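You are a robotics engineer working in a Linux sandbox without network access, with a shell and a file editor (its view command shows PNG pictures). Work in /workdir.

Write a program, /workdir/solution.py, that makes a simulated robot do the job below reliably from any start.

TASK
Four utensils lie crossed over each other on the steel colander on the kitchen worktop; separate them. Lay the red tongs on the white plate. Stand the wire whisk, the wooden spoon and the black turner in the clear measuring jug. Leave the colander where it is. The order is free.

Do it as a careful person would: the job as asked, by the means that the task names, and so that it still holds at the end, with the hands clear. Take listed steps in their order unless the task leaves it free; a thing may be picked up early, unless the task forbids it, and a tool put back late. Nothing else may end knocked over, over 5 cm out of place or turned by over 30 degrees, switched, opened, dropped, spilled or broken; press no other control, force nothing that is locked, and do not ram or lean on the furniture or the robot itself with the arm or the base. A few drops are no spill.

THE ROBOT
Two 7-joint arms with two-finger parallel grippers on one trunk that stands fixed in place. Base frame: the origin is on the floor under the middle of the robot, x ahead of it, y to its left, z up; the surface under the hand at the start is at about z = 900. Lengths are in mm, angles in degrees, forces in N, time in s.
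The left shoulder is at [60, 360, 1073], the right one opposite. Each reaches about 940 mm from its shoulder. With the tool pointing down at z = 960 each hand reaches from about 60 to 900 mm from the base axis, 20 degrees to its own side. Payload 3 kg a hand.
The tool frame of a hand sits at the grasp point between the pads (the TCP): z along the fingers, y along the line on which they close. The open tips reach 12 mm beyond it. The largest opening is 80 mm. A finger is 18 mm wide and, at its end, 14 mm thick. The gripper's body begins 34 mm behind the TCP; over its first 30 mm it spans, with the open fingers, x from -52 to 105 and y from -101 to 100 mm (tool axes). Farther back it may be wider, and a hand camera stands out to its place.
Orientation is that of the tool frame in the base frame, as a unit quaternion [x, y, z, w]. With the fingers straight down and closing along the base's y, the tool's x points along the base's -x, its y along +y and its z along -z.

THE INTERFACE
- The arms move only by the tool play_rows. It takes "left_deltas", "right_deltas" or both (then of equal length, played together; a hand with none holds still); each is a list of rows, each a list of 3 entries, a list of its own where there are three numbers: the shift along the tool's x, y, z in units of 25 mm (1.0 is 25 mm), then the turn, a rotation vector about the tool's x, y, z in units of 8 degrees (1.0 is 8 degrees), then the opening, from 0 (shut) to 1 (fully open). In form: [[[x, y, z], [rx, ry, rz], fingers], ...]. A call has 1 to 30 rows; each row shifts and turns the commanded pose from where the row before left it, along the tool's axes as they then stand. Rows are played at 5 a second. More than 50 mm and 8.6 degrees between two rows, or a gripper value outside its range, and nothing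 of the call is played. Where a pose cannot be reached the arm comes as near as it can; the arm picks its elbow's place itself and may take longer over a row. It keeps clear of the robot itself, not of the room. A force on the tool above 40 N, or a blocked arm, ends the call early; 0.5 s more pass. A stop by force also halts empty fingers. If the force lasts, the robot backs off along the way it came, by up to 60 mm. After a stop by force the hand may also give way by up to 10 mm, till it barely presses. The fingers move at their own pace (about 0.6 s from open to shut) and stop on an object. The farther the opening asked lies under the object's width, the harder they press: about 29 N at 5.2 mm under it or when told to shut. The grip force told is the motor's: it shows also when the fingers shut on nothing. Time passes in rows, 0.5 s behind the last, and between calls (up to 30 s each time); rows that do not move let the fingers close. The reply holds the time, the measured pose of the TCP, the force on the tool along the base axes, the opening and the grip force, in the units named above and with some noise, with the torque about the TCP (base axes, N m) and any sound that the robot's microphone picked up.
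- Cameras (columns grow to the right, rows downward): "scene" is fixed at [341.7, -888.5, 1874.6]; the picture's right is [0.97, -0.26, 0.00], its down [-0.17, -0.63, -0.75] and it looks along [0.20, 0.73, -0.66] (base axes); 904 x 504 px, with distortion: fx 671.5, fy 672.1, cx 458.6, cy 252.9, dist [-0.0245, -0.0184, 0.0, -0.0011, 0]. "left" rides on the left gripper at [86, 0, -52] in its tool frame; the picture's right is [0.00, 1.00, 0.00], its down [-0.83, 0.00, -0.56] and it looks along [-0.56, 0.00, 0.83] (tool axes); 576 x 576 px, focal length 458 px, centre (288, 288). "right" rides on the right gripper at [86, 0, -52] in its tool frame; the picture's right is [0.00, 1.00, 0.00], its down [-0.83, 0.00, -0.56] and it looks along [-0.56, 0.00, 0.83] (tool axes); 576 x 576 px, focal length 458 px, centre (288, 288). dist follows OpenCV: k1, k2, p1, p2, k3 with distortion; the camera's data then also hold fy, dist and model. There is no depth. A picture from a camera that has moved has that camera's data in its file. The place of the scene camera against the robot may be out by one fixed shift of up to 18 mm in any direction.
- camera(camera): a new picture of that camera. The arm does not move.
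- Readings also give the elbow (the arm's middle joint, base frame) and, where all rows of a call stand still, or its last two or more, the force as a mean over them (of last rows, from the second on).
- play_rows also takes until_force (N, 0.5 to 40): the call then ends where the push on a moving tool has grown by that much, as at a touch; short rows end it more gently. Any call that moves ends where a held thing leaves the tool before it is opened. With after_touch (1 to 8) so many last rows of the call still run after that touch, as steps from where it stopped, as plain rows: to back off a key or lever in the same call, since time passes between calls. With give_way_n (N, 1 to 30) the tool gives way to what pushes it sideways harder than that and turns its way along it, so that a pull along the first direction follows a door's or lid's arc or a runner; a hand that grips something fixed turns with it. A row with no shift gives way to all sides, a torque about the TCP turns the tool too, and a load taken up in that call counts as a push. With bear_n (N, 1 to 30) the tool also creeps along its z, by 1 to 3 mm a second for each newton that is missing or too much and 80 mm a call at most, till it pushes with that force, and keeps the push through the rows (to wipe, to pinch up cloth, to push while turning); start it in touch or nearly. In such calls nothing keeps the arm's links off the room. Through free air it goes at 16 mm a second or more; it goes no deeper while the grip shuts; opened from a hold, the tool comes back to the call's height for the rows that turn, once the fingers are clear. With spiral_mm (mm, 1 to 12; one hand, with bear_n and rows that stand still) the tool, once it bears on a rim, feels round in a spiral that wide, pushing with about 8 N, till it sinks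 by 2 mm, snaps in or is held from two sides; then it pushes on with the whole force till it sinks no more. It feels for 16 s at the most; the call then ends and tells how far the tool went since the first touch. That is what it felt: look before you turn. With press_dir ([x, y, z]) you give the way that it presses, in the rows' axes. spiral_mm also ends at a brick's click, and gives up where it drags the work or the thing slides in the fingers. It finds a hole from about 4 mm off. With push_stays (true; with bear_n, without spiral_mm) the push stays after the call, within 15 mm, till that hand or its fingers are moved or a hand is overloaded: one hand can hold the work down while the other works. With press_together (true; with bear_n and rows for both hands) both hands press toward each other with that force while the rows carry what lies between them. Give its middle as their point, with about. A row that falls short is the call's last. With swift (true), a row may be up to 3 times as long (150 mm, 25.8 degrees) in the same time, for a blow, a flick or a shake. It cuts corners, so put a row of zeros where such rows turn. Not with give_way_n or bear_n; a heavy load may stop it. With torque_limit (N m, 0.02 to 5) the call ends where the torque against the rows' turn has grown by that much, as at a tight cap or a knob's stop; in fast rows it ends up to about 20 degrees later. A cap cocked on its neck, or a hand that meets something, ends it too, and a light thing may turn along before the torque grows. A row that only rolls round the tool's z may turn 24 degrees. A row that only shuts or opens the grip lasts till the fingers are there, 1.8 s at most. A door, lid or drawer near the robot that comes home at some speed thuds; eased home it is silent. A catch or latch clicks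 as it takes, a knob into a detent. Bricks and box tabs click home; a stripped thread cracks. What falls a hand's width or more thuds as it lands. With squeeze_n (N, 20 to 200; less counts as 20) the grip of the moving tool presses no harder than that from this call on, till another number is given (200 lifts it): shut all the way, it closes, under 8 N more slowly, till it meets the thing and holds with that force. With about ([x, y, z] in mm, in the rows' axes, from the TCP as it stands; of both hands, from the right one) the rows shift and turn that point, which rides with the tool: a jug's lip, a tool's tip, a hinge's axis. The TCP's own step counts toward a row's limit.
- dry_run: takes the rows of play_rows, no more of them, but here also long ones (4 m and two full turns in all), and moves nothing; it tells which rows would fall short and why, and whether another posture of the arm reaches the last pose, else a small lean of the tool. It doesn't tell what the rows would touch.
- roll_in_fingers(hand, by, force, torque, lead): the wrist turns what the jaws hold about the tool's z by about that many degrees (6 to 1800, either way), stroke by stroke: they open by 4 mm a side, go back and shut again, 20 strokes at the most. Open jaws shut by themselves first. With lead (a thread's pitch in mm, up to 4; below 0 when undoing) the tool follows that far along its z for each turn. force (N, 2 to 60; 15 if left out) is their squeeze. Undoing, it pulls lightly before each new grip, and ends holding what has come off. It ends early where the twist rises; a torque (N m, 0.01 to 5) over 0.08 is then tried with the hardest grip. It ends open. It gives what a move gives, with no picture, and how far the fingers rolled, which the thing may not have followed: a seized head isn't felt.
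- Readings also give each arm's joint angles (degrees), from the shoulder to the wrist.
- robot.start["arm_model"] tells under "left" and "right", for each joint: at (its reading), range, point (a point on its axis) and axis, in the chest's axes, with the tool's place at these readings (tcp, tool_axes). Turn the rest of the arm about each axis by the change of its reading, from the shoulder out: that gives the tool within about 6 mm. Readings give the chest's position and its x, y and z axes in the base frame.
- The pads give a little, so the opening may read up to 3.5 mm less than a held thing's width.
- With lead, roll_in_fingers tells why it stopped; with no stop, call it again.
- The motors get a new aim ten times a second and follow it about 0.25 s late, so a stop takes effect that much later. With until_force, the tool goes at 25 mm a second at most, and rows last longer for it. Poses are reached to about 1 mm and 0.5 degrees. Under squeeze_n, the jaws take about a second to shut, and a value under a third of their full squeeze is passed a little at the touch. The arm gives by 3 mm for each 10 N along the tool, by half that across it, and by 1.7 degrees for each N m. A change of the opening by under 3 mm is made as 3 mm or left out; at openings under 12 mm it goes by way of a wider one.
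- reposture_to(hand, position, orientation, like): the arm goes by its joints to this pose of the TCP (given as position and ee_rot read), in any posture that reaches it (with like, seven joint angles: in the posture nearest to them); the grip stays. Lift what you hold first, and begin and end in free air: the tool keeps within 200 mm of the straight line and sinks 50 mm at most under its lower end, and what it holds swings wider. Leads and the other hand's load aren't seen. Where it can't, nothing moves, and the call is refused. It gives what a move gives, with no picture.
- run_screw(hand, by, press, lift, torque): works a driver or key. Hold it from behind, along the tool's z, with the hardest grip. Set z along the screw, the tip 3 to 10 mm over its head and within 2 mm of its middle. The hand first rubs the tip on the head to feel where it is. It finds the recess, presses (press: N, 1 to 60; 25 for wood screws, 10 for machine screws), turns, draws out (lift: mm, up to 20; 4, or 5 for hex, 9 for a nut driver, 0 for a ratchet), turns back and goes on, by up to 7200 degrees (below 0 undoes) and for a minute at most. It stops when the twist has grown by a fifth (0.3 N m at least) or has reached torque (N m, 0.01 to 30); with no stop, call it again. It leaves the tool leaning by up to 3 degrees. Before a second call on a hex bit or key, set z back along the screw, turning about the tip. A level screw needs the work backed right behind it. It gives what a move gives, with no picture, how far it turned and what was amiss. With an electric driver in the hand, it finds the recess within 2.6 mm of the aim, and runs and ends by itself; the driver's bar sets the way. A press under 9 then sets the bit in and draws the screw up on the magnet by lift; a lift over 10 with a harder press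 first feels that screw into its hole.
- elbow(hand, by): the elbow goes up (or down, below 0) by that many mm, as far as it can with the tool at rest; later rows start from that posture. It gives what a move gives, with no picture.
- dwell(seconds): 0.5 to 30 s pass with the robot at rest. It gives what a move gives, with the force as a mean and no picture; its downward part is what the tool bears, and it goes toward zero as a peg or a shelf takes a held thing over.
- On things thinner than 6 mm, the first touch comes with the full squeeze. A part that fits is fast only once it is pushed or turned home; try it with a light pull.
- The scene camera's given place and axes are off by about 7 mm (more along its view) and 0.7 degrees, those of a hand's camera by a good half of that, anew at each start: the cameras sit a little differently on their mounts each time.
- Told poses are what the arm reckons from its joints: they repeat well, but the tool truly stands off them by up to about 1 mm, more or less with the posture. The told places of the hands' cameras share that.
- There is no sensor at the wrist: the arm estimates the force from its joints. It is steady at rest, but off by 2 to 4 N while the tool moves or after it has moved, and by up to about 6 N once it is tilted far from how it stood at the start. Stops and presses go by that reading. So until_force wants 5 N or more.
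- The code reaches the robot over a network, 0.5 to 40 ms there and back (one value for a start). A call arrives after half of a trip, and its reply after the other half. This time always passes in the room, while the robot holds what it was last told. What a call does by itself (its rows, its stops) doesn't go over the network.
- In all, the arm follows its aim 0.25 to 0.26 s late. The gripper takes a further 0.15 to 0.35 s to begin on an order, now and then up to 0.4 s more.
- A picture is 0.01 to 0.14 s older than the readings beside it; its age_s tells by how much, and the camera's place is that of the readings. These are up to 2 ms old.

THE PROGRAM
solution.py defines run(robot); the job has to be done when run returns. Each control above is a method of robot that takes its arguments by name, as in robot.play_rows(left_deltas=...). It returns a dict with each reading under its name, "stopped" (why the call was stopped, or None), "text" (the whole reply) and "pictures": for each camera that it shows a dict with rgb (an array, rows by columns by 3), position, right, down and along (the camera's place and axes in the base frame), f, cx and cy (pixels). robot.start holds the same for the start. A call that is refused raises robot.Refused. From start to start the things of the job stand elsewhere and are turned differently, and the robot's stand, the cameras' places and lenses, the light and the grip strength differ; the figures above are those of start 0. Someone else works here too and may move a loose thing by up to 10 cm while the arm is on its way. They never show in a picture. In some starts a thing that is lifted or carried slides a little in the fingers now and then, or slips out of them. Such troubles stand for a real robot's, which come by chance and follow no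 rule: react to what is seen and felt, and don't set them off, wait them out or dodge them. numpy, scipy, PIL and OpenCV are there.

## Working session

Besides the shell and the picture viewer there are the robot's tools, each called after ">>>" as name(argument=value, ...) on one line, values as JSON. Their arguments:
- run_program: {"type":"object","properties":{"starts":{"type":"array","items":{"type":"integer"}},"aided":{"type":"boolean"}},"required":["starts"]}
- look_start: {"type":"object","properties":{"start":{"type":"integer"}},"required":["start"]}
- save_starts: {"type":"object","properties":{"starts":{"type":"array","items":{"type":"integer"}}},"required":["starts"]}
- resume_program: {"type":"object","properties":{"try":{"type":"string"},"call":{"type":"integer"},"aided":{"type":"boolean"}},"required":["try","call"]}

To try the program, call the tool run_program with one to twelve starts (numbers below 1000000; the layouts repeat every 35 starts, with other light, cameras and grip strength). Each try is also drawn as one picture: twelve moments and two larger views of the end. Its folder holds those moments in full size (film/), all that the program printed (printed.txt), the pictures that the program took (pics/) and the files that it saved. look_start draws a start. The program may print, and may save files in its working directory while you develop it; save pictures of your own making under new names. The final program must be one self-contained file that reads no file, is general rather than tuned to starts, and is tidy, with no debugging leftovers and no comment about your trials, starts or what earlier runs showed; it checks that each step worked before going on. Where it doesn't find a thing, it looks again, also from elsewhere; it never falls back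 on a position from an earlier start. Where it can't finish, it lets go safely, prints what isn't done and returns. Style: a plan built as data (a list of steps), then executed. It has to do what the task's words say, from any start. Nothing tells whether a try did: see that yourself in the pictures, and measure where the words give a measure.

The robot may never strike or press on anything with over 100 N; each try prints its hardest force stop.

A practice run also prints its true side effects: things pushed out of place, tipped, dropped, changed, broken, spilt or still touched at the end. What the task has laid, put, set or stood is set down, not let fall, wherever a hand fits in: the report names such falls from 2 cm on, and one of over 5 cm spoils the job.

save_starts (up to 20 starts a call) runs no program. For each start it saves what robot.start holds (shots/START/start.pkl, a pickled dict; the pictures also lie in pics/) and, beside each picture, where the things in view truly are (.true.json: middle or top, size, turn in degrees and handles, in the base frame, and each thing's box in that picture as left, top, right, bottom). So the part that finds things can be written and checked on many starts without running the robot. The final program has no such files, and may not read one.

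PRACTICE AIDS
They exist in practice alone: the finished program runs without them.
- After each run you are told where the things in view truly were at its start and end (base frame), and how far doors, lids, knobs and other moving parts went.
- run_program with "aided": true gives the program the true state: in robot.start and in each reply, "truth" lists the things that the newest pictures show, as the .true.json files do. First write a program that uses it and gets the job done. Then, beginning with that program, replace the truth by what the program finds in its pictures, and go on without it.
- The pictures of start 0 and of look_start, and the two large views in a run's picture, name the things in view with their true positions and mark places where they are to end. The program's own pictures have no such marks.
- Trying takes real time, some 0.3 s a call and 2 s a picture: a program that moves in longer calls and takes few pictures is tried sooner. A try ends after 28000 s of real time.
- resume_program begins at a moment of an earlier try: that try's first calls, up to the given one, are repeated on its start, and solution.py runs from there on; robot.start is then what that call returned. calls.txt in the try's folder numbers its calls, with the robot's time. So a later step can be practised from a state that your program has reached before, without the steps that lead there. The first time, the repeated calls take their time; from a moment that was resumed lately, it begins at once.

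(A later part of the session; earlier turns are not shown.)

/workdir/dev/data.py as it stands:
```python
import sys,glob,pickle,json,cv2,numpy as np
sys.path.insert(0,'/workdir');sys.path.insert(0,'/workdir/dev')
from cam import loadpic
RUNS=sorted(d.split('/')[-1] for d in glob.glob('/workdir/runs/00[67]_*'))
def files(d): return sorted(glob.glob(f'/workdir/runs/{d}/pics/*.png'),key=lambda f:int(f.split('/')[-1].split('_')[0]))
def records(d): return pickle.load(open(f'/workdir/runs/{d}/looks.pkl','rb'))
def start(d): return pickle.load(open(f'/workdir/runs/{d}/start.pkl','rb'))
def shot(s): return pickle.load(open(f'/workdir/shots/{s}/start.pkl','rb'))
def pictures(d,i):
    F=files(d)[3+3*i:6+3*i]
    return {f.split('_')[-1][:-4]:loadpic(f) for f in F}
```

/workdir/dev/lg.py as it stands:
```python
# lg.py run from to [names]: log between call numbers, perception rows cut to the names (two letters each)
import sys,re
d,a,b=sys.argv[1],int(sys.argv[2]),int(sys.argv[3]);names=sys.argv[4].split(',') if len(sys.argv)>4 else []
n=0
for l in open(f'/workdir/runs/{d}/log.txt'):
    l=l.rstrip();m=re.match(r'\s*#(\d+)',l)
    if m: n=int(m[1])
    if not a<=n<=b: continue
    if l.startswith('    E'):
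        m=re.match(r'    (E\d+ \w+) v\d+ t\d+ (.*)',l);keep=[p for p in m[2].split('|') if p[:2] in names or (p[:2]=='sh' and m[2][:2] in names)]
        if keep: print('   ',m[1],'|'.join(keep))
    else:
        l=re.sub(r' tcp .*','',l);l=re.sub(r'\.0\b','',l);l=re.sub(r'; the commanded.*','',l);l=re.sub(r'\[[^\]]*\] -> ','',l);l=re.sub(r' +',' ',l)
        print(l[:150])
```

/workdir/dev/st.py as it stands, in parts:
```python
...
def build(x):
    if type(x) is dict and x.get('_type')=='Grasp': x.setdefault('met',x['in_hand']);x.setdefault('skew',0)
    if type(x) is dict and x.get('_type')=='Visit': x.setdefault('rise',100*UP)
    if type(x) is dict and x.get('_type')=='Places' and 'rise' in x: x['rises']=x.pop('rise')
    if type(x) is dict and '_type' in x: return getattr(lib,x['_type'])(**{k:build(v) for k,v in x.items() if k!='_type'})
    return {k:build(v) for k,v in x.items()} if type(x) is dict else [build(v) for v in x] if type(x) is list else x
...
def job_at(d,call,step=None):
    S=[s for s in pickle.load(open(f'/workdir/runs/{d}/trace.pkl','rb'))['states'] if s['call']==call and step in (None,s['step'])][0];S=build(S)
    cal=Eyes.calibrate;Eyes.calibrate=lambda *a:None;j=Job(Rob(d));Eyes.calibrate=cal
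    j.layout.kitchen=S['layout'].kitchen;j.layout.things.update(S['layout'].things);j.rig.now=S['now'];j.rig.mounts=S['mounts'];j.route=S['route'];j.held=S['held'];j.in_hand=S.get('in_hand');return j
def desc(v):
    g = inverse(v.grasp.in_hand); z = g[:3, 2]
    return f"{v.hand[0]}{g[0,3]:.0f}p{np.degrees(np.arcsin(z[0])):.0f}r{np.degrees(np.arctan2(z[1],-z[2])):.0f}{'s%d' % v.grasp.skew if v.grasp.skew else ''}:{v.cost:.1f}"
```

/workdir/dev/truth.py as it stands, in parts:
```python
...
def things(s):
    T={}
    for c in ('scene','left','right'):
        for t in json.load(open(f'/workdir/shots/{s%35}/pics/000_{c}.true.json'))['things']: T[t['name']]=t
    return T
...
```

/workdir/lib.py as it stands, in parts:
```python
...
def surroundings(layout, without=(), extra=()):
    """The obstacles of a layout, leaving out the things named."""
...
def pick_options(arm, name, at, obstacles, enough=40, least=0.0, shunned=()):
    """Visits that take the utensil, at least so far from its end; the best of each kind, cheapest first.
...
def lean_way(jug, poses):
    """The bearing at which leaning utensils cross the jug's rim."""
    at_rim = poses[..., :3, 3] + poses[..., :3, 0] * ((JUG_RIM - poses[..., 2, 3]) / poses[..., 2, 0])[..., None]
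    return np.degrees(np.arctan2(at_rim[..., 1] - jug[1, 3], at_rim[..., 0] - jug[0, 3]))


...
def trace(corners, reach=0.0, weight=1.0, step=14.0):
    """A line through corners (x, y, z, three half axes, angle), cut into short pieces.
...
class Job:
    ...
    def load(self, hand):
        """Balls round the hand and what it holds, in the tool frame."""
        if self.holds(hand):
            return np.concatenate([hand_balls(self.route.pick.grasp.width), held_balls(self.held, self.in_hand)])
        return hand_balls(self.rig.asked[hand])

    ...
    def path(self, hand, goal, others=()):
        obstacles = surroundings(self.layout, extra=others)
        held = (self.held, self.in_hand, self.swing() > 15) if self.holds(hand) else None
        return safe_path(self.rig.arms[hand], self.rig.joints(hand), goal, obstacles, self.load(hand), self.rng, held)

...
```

View /workdir/runs/025_start1002/film.png

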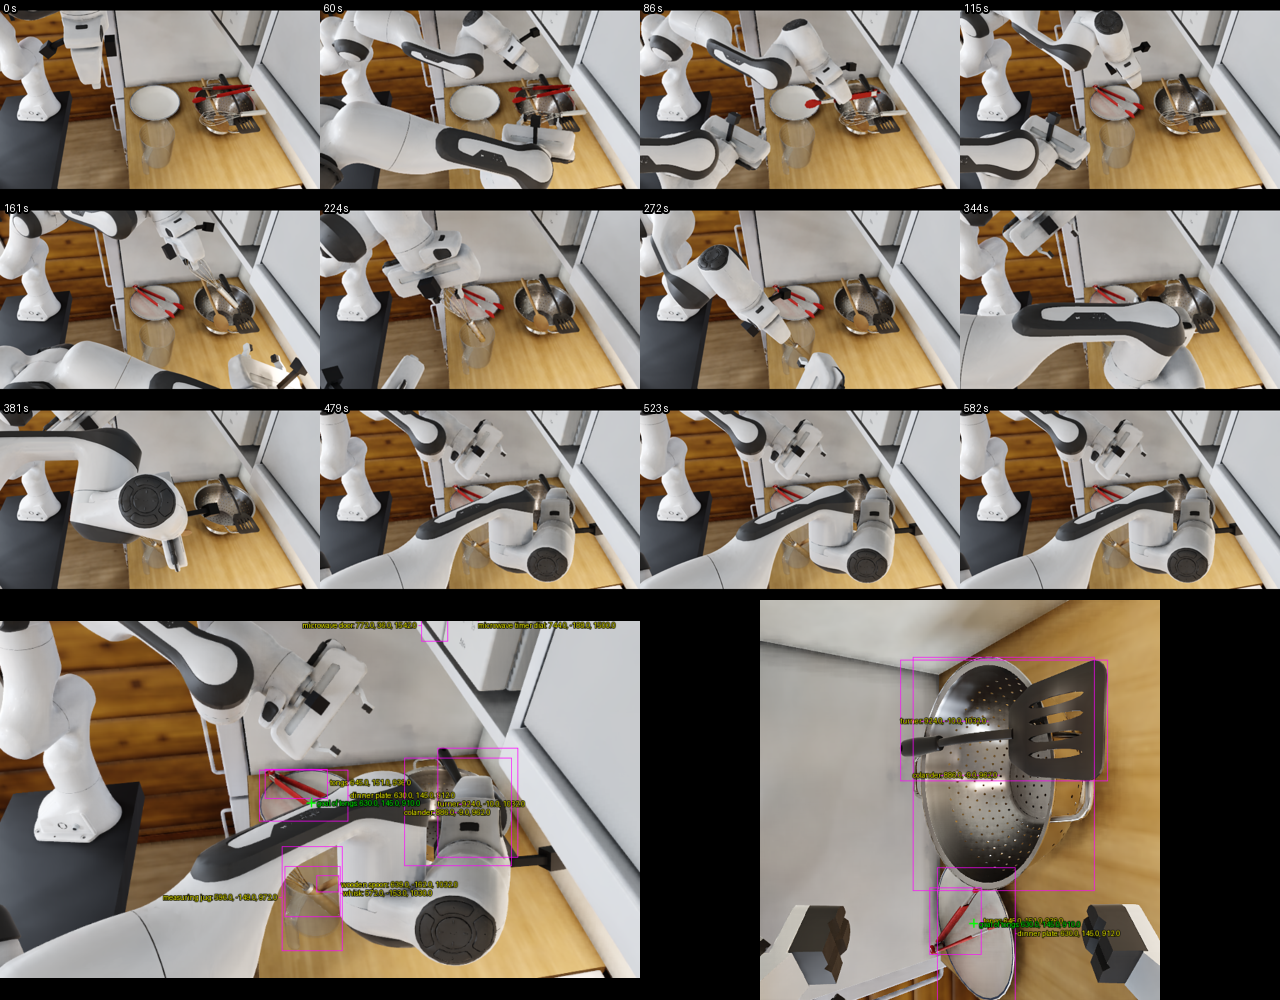

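```bash
cd /workdir && for s in 57 92 22 64 65 39 38; do python3 dev/brief.py 025_start$s | cut -c1-200 | grep -v "survey *$" | grep -v '^$'; done; cat src/p3_world.py
```

```text
== 025_start57
  #15 to l175p-30r0:0.5 plate h15 > h18 h18 
  #59 wh l251p-30r20:2.7 jug h2 > h2 h3 CP h4? h2 h2 h2 
  #119 sp r201p0r10:0.8 jug h3 > h1 h1 h3 
  #176 tu r201p-40r30s28:5.8 jug h2? h2? h2 > h1 h1 CP h1 h2 h2 
  real 1906 cpu 294
== 025_start92
  #14 to l175p-30r0:0.5 plate h16 > h17 h17 
  #60 wh l251p-30r20:2.7 jug h6? h7? h4 h3 > CP h5? h4? CP h4 h2 h2 h2 h0 h1 
  #146 sp r181p0r10:0.1 jug h1 > h1 h2 h2 
  #202 tu [it is hard to reach the turner] r181p0r10:0.1 jug 
  #202 tu [no hand can take the turner now] r181p0r10:0.1 jug 
  #218 tu [no hand can take the turner now] r181p0r10:0.1 jug 
  #236 tu [no hand can take the turner now] r181p0r10:0.1 jug 
  #252 tu [no hand can take the turner now] r181p0r10:0.1 jug 
  #267 tu [no hand can take the turner now] r181p0r10:0.1 jug 
  real 2483 cpu 616
== 025_start22
  #14 to l175p-30r0:0.5 plate h16 > h18 h18 
  #59 wh l251p-30r20:2.7 jug h3? h1? h3? h3? h2 [the right arm was stopped: its elbow went an] CP > h10 h3 h2 h1 h16? h2 
  #157 sp r181p-30r-10:0.7 jug h3 > h3 h4 h4 
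  #214 tu r205p-30r30:9.8 jug STOPPED#229 [the turner slipped out of the fingers] 
  #254 tu [it is hard to reach the turner] r205p-30r30:9.8 jug 
  #254 tu [no hand can take the turner now] r205p-30r30:9.8 jug 
  #269 tu [no hand can take the turner now] r205p-30r30:9.8 jug 
  #284 tu [no hand can take the turner now] r205p-30r30:9.8 jug 
  #299 tu [no hand can take the turner now] r205p-30r30:9.8 jug 
  real 2422 cpu 585
== 025_start64
  #14 to r155p-30r10:0.5 plate h14 > h16 h15 
  #59 wh [it is hard to reach the whisk] r155p-30r10:0.5 plate 
  #59 sp r161p30r10:0.2 colander 
  #95 wh r165p-10r50:2.6 spare h5 > h2 h2 [the whisk was laid down for a new grasp] 
  #148 wh r190p0r0:0.5 jug h2 > h1? h1? CP h1 h0 h4 
  #208 sp r181p30r0:0.2 spare h1 > h2 h2 [the spoon was laid down for a new grasp] 
  #255 sp r201p0r0:2.9 jug STOPPED#271 [the spoon slipped out of the fingers] 
  #287 tu r151p30r0:0.2 spare STOPPED#304 [the turner slipped out of the fingers] 
  #325 sp r202p-10r0:5.1 jug STOPPED#337 [the spoon slipped out of the fingers] 
  #353 tu r181p30r0:0.3 spare h3 > h2 h2 [the turner was laid down for a new grasp] 
  #409 tu r201p-10r0:1.5 jug STOPPED#428 [the turner slipped out of the fingers] 
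  #450 wh r140p0r0:3.5 spare STOPPED#465 [the right arm was stopped: stopped in row 3 ] 
  #482 wh r230p10r20:3.1 jug [the fingers shut on nothing at the whisk] 
  #511 wh l190p0r-10:0.5 jug [the whisk is no longer where it was] 
  #537 sp r201p0r0:6.8 jug [the spoon does not lie as it seemed to] 
  #551 sp [it is hard to reach the spoon] r201p0r0:6.8 jug 
  #551 tu r201p0r-150:5.2 jug [the turner does not lie as it seemed to] 
  #562 tu r201p0r0:2.5 jug h4 > h8? h8? CP h7 h8 STOPPED#609 [the right arm was stopped: stopped in row 2 ] CP > h7 h9 STOPPED#625 h8 
  #658 sp r181p0r0:6.6 jug h4 > REFUSED#684 h2 STOPPED#692 [the right arm was stopped: stopped in row 3 ] CP > h2 STOPPED#708 [the right arm was stopped: stopped in row 3 ] CP > h5 h3 [the spoon was l
  #763 sp r182p-10r0:7.5 jug h2 > h1 h1 h1 
  real 7914 cpu 1507
== 025_start65
  #11 to r155p-30r0:0.4 plate h16 > h16 h16 
  #56 wh [it is hard to reach the whisk] r155p-30r0:0.4 plate 
  #56 sp r181p30r0:0.3 colander 
  #92 wh r175p0r50:1.9 spare h2 > h3 h4 [the whisk was laid down for a new grasp] 
  #139 wh r202p0r40:1.4 jug h8? h8? h7 > CP h2 h2 h1 
  #196 sp r180p10r30:2.7 jug h1 > h2 h2 h2 
  #251 tu r141p20r0:0.1 spare h2 > h4 h4 [the turner was laid down for a new grasp] 
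  #300 tu r201p0r0:0.5 jug h2 > h3 h3 h3 
  real 2840 cpu 471
== 025_start39
  #11 to [it is hard to reach the tongs] 
  #11 wh l240p0r-20:2.0 jug h2? h1? > h1 h1 h3 
  #69 to r84p10r-30:2.9 plate h16 > h14 h15 
  #118 sp l201p-30r0:0.5 jug h2 > h1 h1 h3 
  #170 tu r201p-20r0:0.4 jug h1 > h3 h2 h3 
  real 1474 cpu 217
== 025_start38
  #12 to r155p-30r0:0.3 plate h16 > h16 h16 
  #57 wh r250p0r40:2.9 jug h25? h3? h4? h5? h132? h2 > CP h2? h1? CP h2 h3 h88? h1 h2 h1 
  #156 sp r181p10r10:1.2 jug h1 > h1 h0 h2 
  #209 tu r151p20r0:0.1 spare h4 > h1? h2 h2 [the turner was laid down for a new grasp] 
  #260 tu r201p-10r0:0.7 jug h7? h5 > h6 h4 h3 
  real 2237 cpu 299

# ---------------------------------------------------------------------------------- clearances

FAR = 60.0                                      # gaps are not measured beyond this
LINK_RADII = np.array([b[3] for link in LINK_BALLS for b in link], float)
LINK_OF_BALL = np.array([i for i, link in enumerate(LINK_BALLS) for _ in link])
LINK_SPARE = 6.0                                # the links keep this much more room than the hand


def ball_gap(points, balls):
    """Distance of points (..., 3) from a set of balls."""
    def exact(some):
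        square = dot(some, some)[:, None] - 2 * some @ own.T + dot(own, own)
        return (np.sqrt(np.maximum(square, 0)) - balls[:, 3]).min(1)

    centre = balls[:, :3].mean(0)
    flat, own = points.reshape(-1, 3) - centre, balls[:, :3] - centre
    gap = np.linalg.norm(flat, axis=1) - (np.linalg.norm(own, axis=1) + balls[:, 3]).max()
    near = gap < FAR + 70
    gap[near] = in_batches(exact, flat[near], 1000)
    return gap.reshape(points.shape[:-1])


def vessel_gap(points, centre, wall):
    """Distance of points from a thin round vessel whose wall is given as (radius, height) corners."""
    r, z = np.hypot(points[..., 0] - centre[0], points[..., 1] - centre[1]), points[..., 2]
    gap = np.maximum(r - wall[:, 0].max(), z - wall[:, 1].max())
    near = gap < FAR + 70
    spot = np.stack([r[near], z[near]], -1)[:, None] - wall[:-1]
    run = np.diff(wall, axis=0)
    share = np.clip(dot(spot, run) / dot(run, run), 0, 1)
    gap[near] = np.linalg.norm(spot - share[..., None] * run, axis=-1).min(1)
    return gap - 2


def free_sight(kitchen, eyes, sights):
    """At what multiple of each sight (..., 3) from its eye the furniture begins."""
    local = inverse(kitchen)
    eyes, sights = eyes @ local[:3, :3].T + local[:3, 3], sights @ local[:3, :3].T + 1e-9
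    sides = (FURNITURE + [[15], [-15]] - eyes[..., None, None, :]) / sights[..., None, None, :]
    near, far = sides.min(-2).max(-1), sides.max(-2).min(-1)
    return np.where((near > 0) & (near < far), near, 9999).min(-1)


def placed(balls, at):
    return np.column_stack([apply(at, balls[:, :3]), balls[:, 3]])


@dataclass
class Obstacles:
    """What a moving arm and its load must keep clear of."""
    kitchen: np.ndarray
    vessels: list = field(default_factory=list)      # (centre, wall)
    clusters: list = field(default_factory=list)     # arrays of balls
    boxes: tuple = tuple(FURNITURE)

    def gap(self, points, radii):
        """The least gap of each set of balls (..., n, 3)."""
        local = ((points - self.kitchen[:3, 3]) @ self.kitchen[:3, :3]).astype(np.float32)
        x, y, z = (np.ascontiguousarray(local[..., i]) for i in range(3))
        gap = np.full(points.shape[:-1], np.inf, np.float32)
        for low, high in np.array(self.boxes, np.float32):
            out = [np.maximum(np.maximum(a - v, v - b), 0) for v, a, b in zip((x, y, z), low, high)]
            np.minimum(gap, out[0] ** 2 + out[1] ** 2 + out[2] ** 2, out=gap)
        gap = np.sqrt(gap)
        for centre, wall in self.vessels:
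            gap = np.minimum(gap, vessel_gap(points, centre, wall))
        for balls in self.clusters:
            gap = np.minimum(gap, ball_gap(points, balls))
        return np.minimum((gap - radii).min(-1), FAR)

    def gap_at(self, poses, balls):
        gap = in_batches(lambda some: self.gap(apply(some, balls[:, :3]), balls[:, 3]), poses.reshape(-1, 4, 4), 400)
        return gap.reshape(poses.shape[:-2])


def surroundings(layout, without=(), extra=()):
    """The obstacles of a layout, leaving out the things named."""
    obstacles = Obstacles(layout.kitchen, [], [TRUNK, *extra])
    for name, (wall, handles) in VESSELS.items():
        at = layout.things.get(name)
        if at is None:
            obstacles.boxes += (UNSEEN_THINGS,)
            continue
        if name not in without:
            obstacles.vessels.append((at[:2, 3], wall))
        if handles is not None:
            obstacles.clusters.append(placed(handles, at))
    if "colander" in layout.things and not without and layout.things.keys().isdisjoint(UTENSILS):
        obstacles.clusters.append(placed(UNSEEN_PILE, layout.things["colander"]))
    obstacles.clusters += [placed(UTENSILS[name].balls, at) for name, at in layout.things.items()
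                           if name in UTENSILS and name not in without]
    return obstacles


def hand_balls(opening):
    return np.concatenate([HAND_BALLS, finger_balls(opening)])


def elbow_room(arm, links):
    """As a gap, how far the elbow is from lying on its side below the wrist: the robot won't go to such postures."""
    elbow, wrist = (links[:, np.argmax(LINK_OF_BALL == link)] - arm.shoulder for link in (3, 5))
    across = unit(np.cross(wrist, UP))
    roll = np.degrees(np.arctan2(np.abs(dot(elbow, across)), dot(elbow, np.cross(across, unit(wrist)))))
    return np.maximum(3 * (73 - roll), 0.75 * (104 - (wrist - elbow)[:, 2]))


def link_gap(arm, joints, obstacles, carried):
    """The least gap of the links from the obstacles and from the carried balls (tool frame)."""
    def least(some):
        links, tools = arm.balls(some)
        moving, far_back = LINK_OF_BALL >= 2, LINK_OF_BALL <= 4
        seen_from_tool = (links[:, far_back] - tools[:, None, :3, 3]) @ tools[:, :3, :3]
        return np.min([obstacles.gap(links[:, moving], LINK_RADII[moving] + LINK_SPARE), elbow_room(arm, links),
                       (ball_gap(seen_from_tool, carried) - LINK_RADII[far_back]).min(-1)], 0)
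    return in_batches(least, np.reshape(joints, (-1, 7)), 1000).reshape(np.shape(joints)[:-1])


def full_gap(arm, joints, obstacles, carried):
    return np.minimum(link_gap(arm, joints, obstacles, carried), obstacles.gap_at(arm.tool(joints), carried))


# ---------------------------------------------------------------------------------- paths

JOINT_WEIGHT = np.array([1.0, 1.0, 0.8, 0.8, 0.5, 0.5, 0.35])
PATH_MARGIN = 22.0
SWAY, DROOP = 0.2, 0.25     # by how much a held utensil may swing and sink, for each mm from the fingers


def joint_distance(a, b):
    return np.linalg.norm((a - b) * JOINT_WEIGHT, axis=-1)


def joint_line(a, b):
    return np.linspace(a, b, int(joint_distance(a, b) / 0.7) + 2)


def find_path(arm, start, goal, free, rng, rounds):
    """Corners of a joint path on which free(joints) holds: two trees grown together, then cut short."""
    def reach(a, b):
        line = joint_line(a, b)[1:]
        good = free(line)
        return (b, True) if good.all() else (line[max(good.argmin() - 2, 0)] if good[:3].all() else None, False)

    def grow(tree, target, longest):
        near = int(joint_distance(np.array([node for node, _ in tree]), target).argmin())
        share = min(1.0, longest / max(joint_distance(tree[near][0], target), 1e-6))
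        node, whole = reach(tree[near][0], tree[near][0] + share * (target - tree[near][0]))
        if node is not None:
            tree.append((node, near))
        return node, whole and share == 1

    def branch(tree):
        nodes, i = [], len(tree) - 1
        while i >= 0:
            nodes.append(tree[i][0])
            i = tree[i][1]
        return nodes

    if reach(start, goal)[1]:
        return [start, goal]
    trees = [(start, -1)], [(goal, -1)]
    for k in range(rounds):
        spread = rng.uniform(4, 15 + 50 * k / rounds) / JOINT_WEIGHT
        targets = np.clip(start + rng.random((40, 1)) * (goal - start) + rng.normal(size=(40, 7)) * spread,
                          arm.low + 6, arm.high - 6)
        node, _ = grow(trees[k % 2], targets[free(targets).argmax()], 30)
        if node is not None and grow(trees[1 - k % 2], node, np.inf)[1]:
            break
    else:
        return None
    path = branch(trees[0])[::-1] + branch(trees[1])[1:]
    for _ in range(60):
        if len(path) < 3:
            break
        i, j = np.sort(rng.choice(len(path) - 1, 2, replace=False))
        a, b = (path[n] + rng.random() * (path[n + 1] - path[n]) for n in (i, j))
        if reach(a, b)[1]:
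            path[i + 1:j + 1] = [a, b]
    corners = [path[0]]
    while len(path) > 1:
        path = path[next((j for j in range(len(path) - 1, 1, -1) if reach(path[0], path[j])[1]), 1):]
        corners.append(path[0])
    return corners


def hanging(tools, name, in_hand):
    """The poses of a held utensil that has swung down between the pads."""
    (x, _, z), (down_x, _, down_z) = on_axis(in_hand, UTENSILS[name].balance)[0], -tools[:, 2, :3].T
    swing = np.degrees(np.arctan2(z * down_x - x * down_z, z * down_z + x * down_x))
    return tools @ pose(rotation=turn("y", swing * np.hypot(down_x, down_z))) @ in_hand


def load_room(tools, obstacles, name, in_hand, is_loose):
    """The gap that a held utensil keeps even if it turns in the fingers, and how well it is over the worktop.

    For one that is loose in them, also the gap that it keeps if it swings right down.
    """
    balls = placed(UTENSILS[name].balls, in_hand)
    points = apply(tools, balls[:, :3])
    points[..., 2] -= DROOP * np.linalg.norm((points - tools[:, None, :3, 3])[..., :2], axis=-1)
    swayed = balls[:, 3] + SWAY * np.maximum(np.linalg.norm(balls[:, :3], axis=1) - 110, 0)
    weight = apply(inverse(obstacles.kitchen) @ tools, on_axis(in_hand, UTENSILS[name].balance))[:, 0]
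    room = [obstacles.gap(points, swayed) + PATH_MARGIN / 2, (weight[:, 0] - WORKTOP[0]) / 2]
    return room + [obstacles.gap_at(hanging(tools, name, in_hand), UTENSILS[name].balls)] if is_loose else room


def safe_path(arm, start, goal, obstacles, carried, rng, held=None):
    """A joint path that keeps clear wherever its ends allow.  held: a utensil's name, pose in hand, looseness."""
    def room(joints):
        more = load_room(arm.tool(joints), obstacles, *held) if held else []
        return np.column_stack([full_gap(arm, joints, obstacles, carried), *more])

    ends = np.array([start, goal])
    at_ends = room(ends) - 1.5
    for growth, rounds in (((2, 2, 2, 2), 150), ((2, 0.3, 0.7, 1), 200), ((2, 0.3, 0.7, -9), 200),
                           ((0.7, 0, 0, -9), 300), ((0, -9, 0, -9), 500)):
        def free(joints):
            wanted = at_ends + joint_distance(joints[:, None], ends)[..., None] * growth[:at_ends.shape[1]]
            return (room(joints) > np.minimum(wanted.min(1), PATH_MARGIN)).all(1)
        path = find_path(arm, start, goal, free, rng, rounds)
        if path:
            return path
    return None
```

```bash
cd /workdir && export OMP_NUM_THREADS=1 OPENBLAS_NUM_THREADS=1 && cat > /tmp/h1.py <<'E'
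import sys;sys.path.insert(0,'/workdir/dev')
from st import *
for d in ('025_start1002','025_start92','025_start57','025_start22'):
    S=build(pickle.load(open(f'/workdir/runs/{d}/trace.pkl','rb'))['states'])
    print('==',d)
    for s in S:
        L=s['layout']
        if s['step'] in('lift','inspect','choose_place') and s['args'][0]!='tongs' and s['route'].places.where=='jug':
            print(s['call'],s['step'],s['args'],'planned lean %.0f'%lean_way(L.things['jug'],s['route'].place.at),'cost %.1f'%s['route'].place.cost, {n:round(float(lean_way(L.things['jug'],L.things[n]))) for n in('whisk','spoon') if n in L.things and L.things[n][2,0]>0.6})
    s=[s for s in S if s['step']=='choose_route' and s['args'][0]=='turner'][0]
    j=job_at(d,s['call'],'choose_route');L=j.layout
    print('leans',{n:round(float(lean_way(L.things['jug'],L.things[n]))) for n in('whisk','spoon')})
    for skip in ((),('whisk',),('spoon',),('whisk','spoon'),('whisk','spoon','jug'),('whisk','spoon','jug','colander')):
        for h,arm in j.rig.arms.items():
            v=pick_options(arm,'turner',L.things['turner'],surroundings(L,('turner',*skip)))
            print(skip,h,len(v),[desc(x) for x in v[:4]])
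E
python3 /tmp/h1.py
```

```text
== 025_start1002
70 lift ('whisk',) planned lean -90 cost 1.8 {}
100 choose_place ('whisk',) planned lean -93 cost 1.8 {}
116 choose_place ('whisk',) planned lean -116 cost 5.2 {}
152 inspect ('whisk',) planned lean -132 cost 7.5 {'whisk': -144}
170 lift ('spoon',) planned lean -34 cost 2.5 {'whisk': -144}
200 inspect ('spoon',) planned lean -33 cost 2.5 {'whisk': -144, 'spoon': -37}
leans {'whisk': -146, 'spoon': -39}
() left 1 ['l138p40r30s-28:7.2']
() right 0 []
('whisk',) left 1 ['l138p40r30s-28:7.2']
('whisk',) right 10 ['r182p-10r40:4.8', 'r201p-40r20s28:5.1', 'r191p-40r20s28:5.5', 'r182p-10r40:5.5']
('spoon',) left 1 ['l138p40r30s-28:7.2']
('spoon',) right 0 []
('whisk', 'spoon') left 1 ['l138p40r30s-28:7.2']
('whisk', 'spoon') right 11 ['r182p-10r40:4.8', 'r201p-40r20s28:5.1', 'r191p-40r20s28:5.5', 'r182p-10r40:5.5']
('whisk', 'spoon', 'jug') left 1 ['l138p40r30s-28:7.2']
('whisk', 'spoon', 'jug') right 11 ['r182p-10r40:4.8', 'r201p-40r20s28:5.1', 'r191p-40r20s28:5.5', 'r182p-10r40:5.5']
('whisk', 'spoon', 'jug', 'colander') left 42 ['l92p10r40:3.6', 'l92p10r40:3.6', 'l112p20r40:3.8', 'l102p10r40:3.9']
('whisk', 'spoon', 'jug', 'colander') right 42 ['r201p-20r40:3.2', 'r191p-30r40:3.2', 'r191p-20r40:3.2', 'r201p-30r40:3.2']
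== 025_start92
72 lift ('whisk',) planned lean -92 cost 1.8 {}
91 choose_place ('whisk',) planned lean -94 cost 1.8 {}
107 choose_place ('whisk',) planned lean -103 cost 2.8 {}
142 inspect ('whisk',) planned lean -97 cost 3.9 {'whisk': 172}
165 lift ('spoon',) planned lean -28 cost 3.0 {'whisk': 170}
197 inspect ('spoon',) planned lean -29 cost 3.0 {'whisk': 170, 'spoon': -12}
leans {'whisk': 161, 'spoon': -15}
() left 1 ['l139p40r30s-28:7.4']
() right 0 []
('whisk',) left 1 ['l139p40r30s-28:7.4']
('whisk',) right 0 []
('spoon',) left 1 ['l139p40r30s-28:7.4']
('spoon',) right 0 []
('whisk', 'spoon') left 1 ['l139p40r30s-28:7.4']
('whisk', 'spoon') right 11 ['r191p-40r30s28:5.8', 'r203p-40r20s28:5.9', 'r192p-10r40:5.9', 'r182p-20r40:6.5']
('whisk', 'spoon', 'jug') left 1 ['l139p40r30s-28:7.4']
('whisk', 'spoon', 'jug') right 12 ['r191p-40r30s28:5.8', 'r203p-40r20s28:5.9', 'r192p-10r40:5.9', 'r182p-20r40:6.5']
('whisk', 'spoon', 'jug', 'colander') left 40 ['l91p10r40:3.9', 'l91p10r40:3.9', 'l102p20r40:4.0', 'l102p10r40:4.2']
('whisk', 'spoon', 'jug', 'colander') right 35 ['r201p-30r40:3.3', 'r201p-20r40:3.4', 'r191p-30r40:3.4', 'r191p-20r40:3.6']
== 025_start57
70 lift ('whisk',) planned lean -95 cost 1.8 {}
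89 choose_place ('whisk',) planned lean -91 cost 1.8 {}
114 inspect ('whisk',) planned lean -90 cost 1.6 {'whisk': -88}
136 lift ('spoon',) planned lean -17 cost 9.2 {'whisk': -87}
167 inspect ('spoon',) planned lean -17 cost 9.2 {'whisk': -87, 'spoon': -55}
193 lift ('turner',) planned lean 102 cost 2.9 {'whisk': -88, 'spoon': -54}
222 choose_place ('turner',) planned lean 101 cost 2.9 {'whisk': -86, 'spoon': -54}
245 inspect ('turner',) planned lean 106 cost 2.1 {'whisk': -100, 'spoon': -56}
leans {'whisk': -88, 'spoon': -54}
() left 1 ['l138p40r30s-28:7.6']
() right 10 ['r201p-40r30s28:5.8', 'r191p-40r30s28:5.8', 'r173p-40r30s28:6.6', 'r192p-10r40:7.1']
('whisk',) left 1 ['l138p40r30s-28:7.6']
('whisk',) right 10 ['r201p-40r30s28:5.8', 'r191p-40r30s28:5.8', 'r192p-10r40:6.2', 'r173p-40r30s28:6.6']
('spoon',) left 1 ['l138p40r30s-28:7.6']
('spoon',) right 10 ['r201p-40r30s28:5.8', 'r191p-40r30s28:5.8', 'r173p-40r30s28:6.6', 'r192p-10r40:7.1']
('whisk', 'spoon') left 1 ['l138p40r30s-28:7.6']
('whisk', 'spoon') right 11 ['r201p-40r30s28:5.8', 'r191p-40r30s28:5.8', 'r192p-10r40:6.2', 'r173p-40r30s28:6.6']
('whisk', 'spoon', 'jug') left 1 ['l138p40r30s-28:7.6']
('whisk', 'spoon', 'jug') right 11 ['r201p-40r30s28:5.8', 'r191p-40r30s28:5.8', 'r192p-10r40:6.2', 'r173p-40r30s28:6.6']
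('whisk', 'spoon', 'jug', 'colander') left 38 ['l82p10r40:3.9', 'l82p10r40:3.9', 'l102p20r40:4.0', 'l72p0r40:4.3']
('whisk', 'spoon', 'jug', 'colander') right 34 ['r201p-30r40:3.4', 'r201p-20r40:3.4', 'r191p-30r40:3.5', 'r191p-20r40:3.7']
== 025_start22
70 lift ('whisk',) planned lean -90 cost 1.8 {}
100 choose_place ('whisk',) planned lean -93 cost 1.8 {}
137 inspect ('whisk',) planned lean 103 cost 3.1 {'whisk': 58}
176 lift ('spoon',) planned lean -104 cost 3.6 {'whisk': 57}
207 inspect ('spoon',) planned lean -104 cost 3.6 {'whisk': 54, 'spoon': -81}
228 lift ('turner',) planned lean 136 cost 4.1 {'whisk': 55, 'spoon': -82}
leans {'whisk': 57, 'spoon': -82}
() left 0 []
() right 1 ['r205p-30r30:9.8']
('whisk',) left 2 ['l139p40r30s-28:7.4', 'l149p40r30s-28:7.4']
('whisk',) right 11 ['r201p-40r20s28:5.1', 'r182p-10r40:6.0', 'r181p-40r30s28:6.1', 'r195p-30r30:6.1']
('spoon',) left 0 []
('spoon',) right 1 ['r205p-30r30:9.8']
('whisk', 'spoon') left 2 ['l139p40r30s-28:7.4', 'l149p40r30s-28:7.4']
('whisk', 'spoon') right 12 ['r201p-40r20s28:5.1', 'r195p-30r30:5.9', 'r182p-10r40:6.0', 'r181p-40r30s28:6.1']
('whisk', 'spoon', 'jug') left 2 ['l139p40r30s-28:7.4', 'l149p40r30s-28:7.4']
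('whisk', 'spoon', 'jug') right 12 ['r201p-40r20s28:5.1', 'r195p-30r30:5.9', 'r182p-10r40:6.0', 'r181p-40r30s28:6.1']
('whisk', 'spoon', 'jug', 'colander') left 41 ['l92p10r40:3.9', 'l92p10r40:3.9', 'l82p0r40:4.1', 'l82p0r40:4.1']
('whisk', 'spoon', 'jug', 'colander') right 39 ['r201p-40r30:3.0', 'r201p-30r30:3.1', 'r191p-30r40:3.1', 'r201p-20r40:3.1']
```

```bash
cd /workdir && python3 dev/lg.py 025_start64 255 565 | grep -v inhand | cut -c1-140
```

```text
#255 t486 choose_route spoon
 route r201p0r0:2.9 jug 5.2 cpu 5 [ 23. -6. 160.]
#255 t486 approach spoon
#266 t509 grip spoon
#269 t518 lift spoon
 #271 STOPPED stopped in row 5 (right hand): the held thing left the tool
 TROUBLE the spoon slipped out of the fingers
 width 0 of 12
#271 t521 find_vessels
#274 t521 survey
#287 t536 choose_route turner
 route r151p30r0:0.2 spare spot 2 cpu 6 [ 0. 0. 70.]
#287 t536 approach turner
#299 t581 grip turner
#302 t590 lift turner
 #304 STOPPED stopped in row 4 (right hand): the held thing left the tool
 TROUBLE the turner slipped out of the fingers
 width 0 of 9.5
#304 t594 find_vessels
#307 t594 survey
#325 t617 choose_route spoon
 route r202p-10r0:5.1 jug 3.2 cpu 6 [ 12. -21. 160.]
#325 t617 approach spoon
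#332 t653 grip spoon
#335 t662 lift spoon
 #337 STOPPED stopped in row 6 (right hand): the held thing left the tool
 TROUBLE the spoon slipped out of the fingers
 width 0 of 12
#337 t666 find_vessels
#340 t666 survey
#353 t682 choose_route turner
 route r181p30r0:0.3 spare spot 1.6 cpu 7 [ 0. 0. 70.]
#353 t682 approach turner
#368 t733 grip turner
#371 t742 lift turner
 width 9.1 of 9.5
#376 t746 put turner
 #398 t792 play_rows moved turner [728, -369, 911] z [896, 926] yaw 179
#402 t794 inspect turner
 CHANGE the turner was laid down for a new grasp
#409 t806 choose_route turner
 route r201p-10r0:1.5 jug 1.9 cpu 7 [ 19. -19. 160.]
#409 t806 approach turner
#423 t835 grip turner
#426 t844 lift turner
 #428 STOPPED stopped in row 6 (right hand): the held thing left the tool
 TROUBLE the turner slipped out of the fingers
 width 0 of 9.5
#428 t847 find_vessels
#431 t847 survey
#450 t874 choose_route whisk
 route r140p0r0:3.5 spare spot 1.5 cpu 4 [ 0. 0. 70.]
#450 t874 approach whisk
#463 t921 grip whisk
 #465 STOPPED stopped in row 3 (right hand): the force on the tool changed by as much as was asked
 TROUBLE the right arm was stopped: stopped in row 3 (right hand): the force on the tool changed by as much as was asked
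#467 t933 find_vessels
#470 t933 survey
#482 t952 choose_route whisk
 route r230p10r20:3.1 jug 2.1 cpu 5 [ 28. 7. 160.]
#482 t952 approach whisk
#493 t997 grip whisk
 TROUBLE the fingers shut on nothing at the whisk
#498 t1011 find_vessels
#501 t1011 survey
#511 t1027 choose_route whisk
 route l190p0r-10:0.5 jug 2 cpu 6 [ 25. 14. 160.]
#511 t1027 approach whisk
 TROUBLE the whisk is no longer where it was
#522 t1073 find_vessels
#525 t1073 survey
 #529 t1081 reposture_to moved whisk [599, -32, 1035] z [889, 1181] yaw 118
 #530 t1082 reposture_to moved whisk [603, -35, 1037] z [889, 1184] yaw 115
 #531 t1083 reposture_to moved whisk [607, -45, 1033] z [885, 1181] yaw 51
 #532 t1085 reposture_to moved whisk [620, -68, 1037] z [889, 1186] yaw 21
#537 t1088 choose_route spoon
 route r201p0r0:6.8 jug 2 cpu 5 [ 8. -29. 160.]
#537 t1088 approach spoon
 #539 t1122 reposture_to moved whisk [604, -66, 1036] z [888, 1185] yaw 23
 #539 t1122 reposture_to moved jug [589, -67, 972] z [900, 1045] yaw -4
 #540 t1124 reposture_to moved whisk [603, -85, 1030] z [888, 1172] yaw -58
 #540 t1124 reposture_to moved jug [596, -71, 972] z [900, 1045] yaw -14
 CHANGE the spoon does not lie as it seemed to
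#551 t1136 choose_route spoon
 CHANGE it is hard to reach the spoon
 route r201p0r0:6.8 jug 2 cpu 3 [ 8. -29. 160.]
#551 t1136 choose_route turner
 route r201p0r-150:5.2 jug 2.1 cpu 5 [ 14. -25. 160.]
#551 t1136 approach turner
 #554 t1152 reposture_to moved whisk [600, -88, 1030] z [888, 1172] yaw -57
 CHANGE the turner does not lie as it seemed to
#562 t1160 choose_route turner
 route r201p0r0:2.5 jug 1.9 cpu 7 [ 8. -29. 160.]
#562 t1160 approach turner
```

View /workdir/runs/025_start64/film.png

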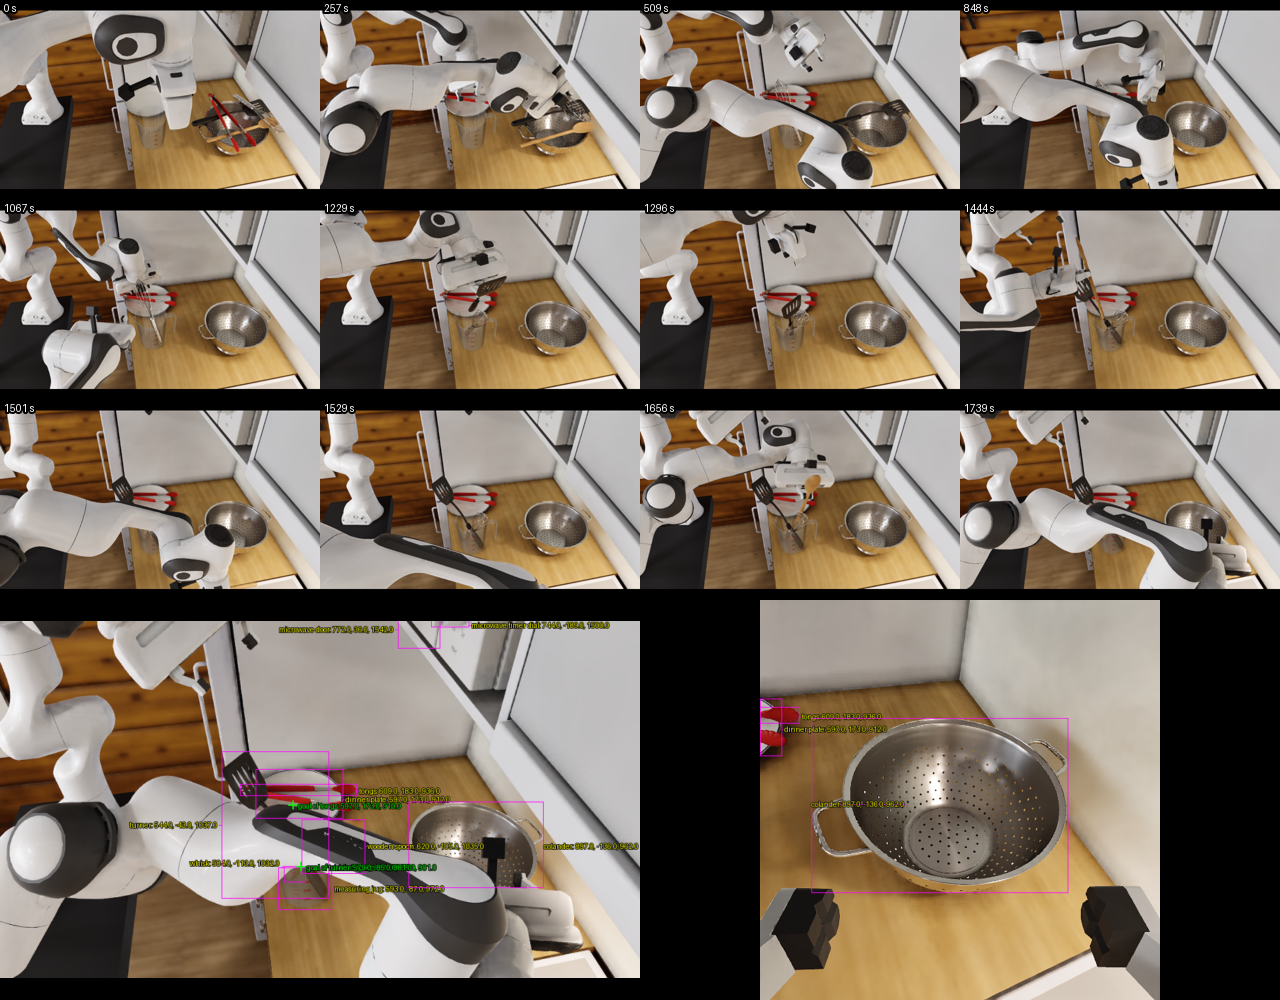

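```bash
cd /workdir && python3 dev/lg.py 025_start64 200 540 wh,ju | grep -v inhand | cut -c1-170 | grep -E "E[0-9]+ (upd|adj)|survey|choose_route" ; python3 dev/lg.py 025_start64 400 470 wh,ju | cut -c1-170; grep -n "inhand" runs/025_start64/log.txt | awk -F'#' '{split($2,a," "); if (a[1]>260 && a[1]<430) print}' | cut -c1-140
```

```text
#208 t404 choose_route spoon
#255 t486 choose_route spoon
    E50 upd ju e1,0 q41/0.5
#274 t521 survey
    E51 upd ju e2,1 q40/2.1|wh e10,19 q32/2.1>32/2.1>23/3.3>31/2.1>18/1.6>8/3.5>5/3.3>8/3.3>6/3.6
    E52 adj ju e2,2 q|wh e10,19 q
#287 t536 choose_route turner
    E54 upd ju e3,3 q43/0.7
#307 t594 survey
    E55 upd ju e2,-0 q40/2.6|wh e9,21 q33/2.1>35/2.1>21/4.5>35/2.1>32/1.7>20/1.9>15/4.4>11/3.1>20/4.4
    E56 adj ju e3,-1 q|wh e6,18 m11 q
#325 t617 choose_route spoon
    E58 upd ju e3,-1 q44/0.5
#340 t666 survey
    E59 upd ju e3,2 q36/2.1|wh e6,18 q29/2.1>29/2.1>25/4.1>30/2.1>2/1.5>10/3.5>17/4.1>14/3.3>17/3.5
    E60 adj ju e3,1 q|wh e8,10 m10 q
#353 t682 choose_route turner
#409 t806 choose_route turner
    E71 upd ju e2,-1 q35/0.1
#431 t847 survey
    E72 upd ju e3,1 q42/2.1|wh e238,584 m590 q24/1.9>26/1.8>12/4.3>26/1.8>13/1.3>28/4.6>26/5.0>29/4.4>29/4.4
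    E73 adj ju e3,-0 q|wh e237,584 q
#450 t874 choose_route whisk
    E75 upd ju e3,-0 q24/0.5>26/0.5
#470 t933 survey
    E76 upd ju e1,-0 q32/1.7|wh e237,584 q29/2.4>29/2.4>24/2.8>49/1.1>39/1.2>29/2.4>18/2.2>29/2.4>27/2.4
    E77 adj ju e0,-1 q|wh e239,587 m36 q
#482 t952 choose_route whisk
    E79 upd ju e0,-1 q32/0.5
#501 t1011 survey
    E80 upd ju e1,-2 q28/1.5|wh e81,270 m721 q26/2.2>22/2.7>22/2.5>45/1.3>46/1.5>20/1.5
    E81 adj ju e0,-1 q|wh e80,275 m7 q
#511 t1027 choose_route whisk
    E83 upd ju e1,-0 q36/1.4
#525 t1073 survey
    E84 upd ju e2,3 q37/2.4|wh! NONE q-6/2.8>20/2.5>24/2.5>16/2.4>3/2.9>19/2.1>26/2.0>27/2.0>7/2.5
    E85 adj ju e0,3 q|wh! NONE q
#537 t1088 choose_route spoon
#402 t794 inspect turner
    E69 fol ju e2,-1 q33/1.3|wh e19,26 q31/1.6>31/1.6
 CHANGE the turner was laid down for a new grasp
#409 t806 choose_route turner
 route r201p-10r0:1.5 jug 1.9 cpu 7 [ 19. -19. 160.]
#409 t806 approach turner
    E70 fol ju e2,-1 q38/0.2|wh? e19,26 q13/0.2>33/0.3
#423 t835 grip turner
#426 t844 lift turner
 #427 t846 inhand turner [-140. -2. 30. -36. -1. 11.] w 8.6
 #428 STOPPED stopped in row 6 (right hand): the held thing left the tool
 #428 t847 inhand turner [-111. 2. 139. -8. 10. 121.] w 0
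 TROUBLE the turner slipped out of the fingers
 width 0 of 9.5
#428 t847 find_vessels
    E71 upd ju e2,-1 q35/0.1
#431 t847 survey
    E72 upd ju e3,1 q42/2.1|wh e238,584 m590 q24/1.9>26/1.8>12/4.3>26/1.8>13/1.3>28/4.6>26/5.0>29/4.4>29/4.4
    E73 adj ju e3,-0 q|wh e237,584 q
#450 t874 choose_route whisk
 route r140p0r0:3.5 spare spot 1.5 cpu 4 [ 0. 0. 70.]
#450 t874 approach whisk
    E74 fol ju e3,-0 q22/0.4>26/0.5|wh? e237,584 q18/1.6>25/1.6
#463 t921 grip whisk
 #465 STOPPED stopped in row 3 (right hand): the force on the tool changed by as much as was asked
 TROUBLE the right arm was stopped: stopped in row 3 (right hand): the force on the tool changed by as much as was asked
#467 t933 find_vessels
    E75 upd ju e3,-0 q24/0.5>26/0.5
#470 t933 survey
    E76 upd ju e1,-0 q32/1.7|wh e237,584 q29/2.4>29/2.4>24/2.8>49/1.1>39/1.2>29/2.4>18/2.2>29/2.4>27/2.4
    E77 adj ju e0,-1 q|wh e239,587 m36 q
124:  #270 t519 inhand spoon [-111.    0.    8.  -52.    0.    6.] w 9.6
126:  #271 t521 inhand spoon [-88.  -2. 111. -28.  -3. 109.] w 0.0
140:  #303 t592 inhand turner [-81.  -1. -43.   9.   0.  11.] w 8.8
142:  #304 t594 inhand turner [-123.    2.   18.  -34.    1.   73.] w 0.0
156:  #336 t664 inhand spoon [-109.    1.   27.  -51.    0.   15.] w 9.6
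158:  #337 t666 inhand spoon [-70.  -0. 142. -12.   1. 131.] w 0.0
172:  #372 t744 inhand turner [-107.   -0.  -59.  -17.   -0.   -4.] w 9.1
192:  #427 t846 inhand turner [-140.   -2.   30.  -36.   -1.   11.] w 8.6
194:  #428 t847 inhand turner [-111.    2.  139.   -8.   10.  121.] w 0.0
```

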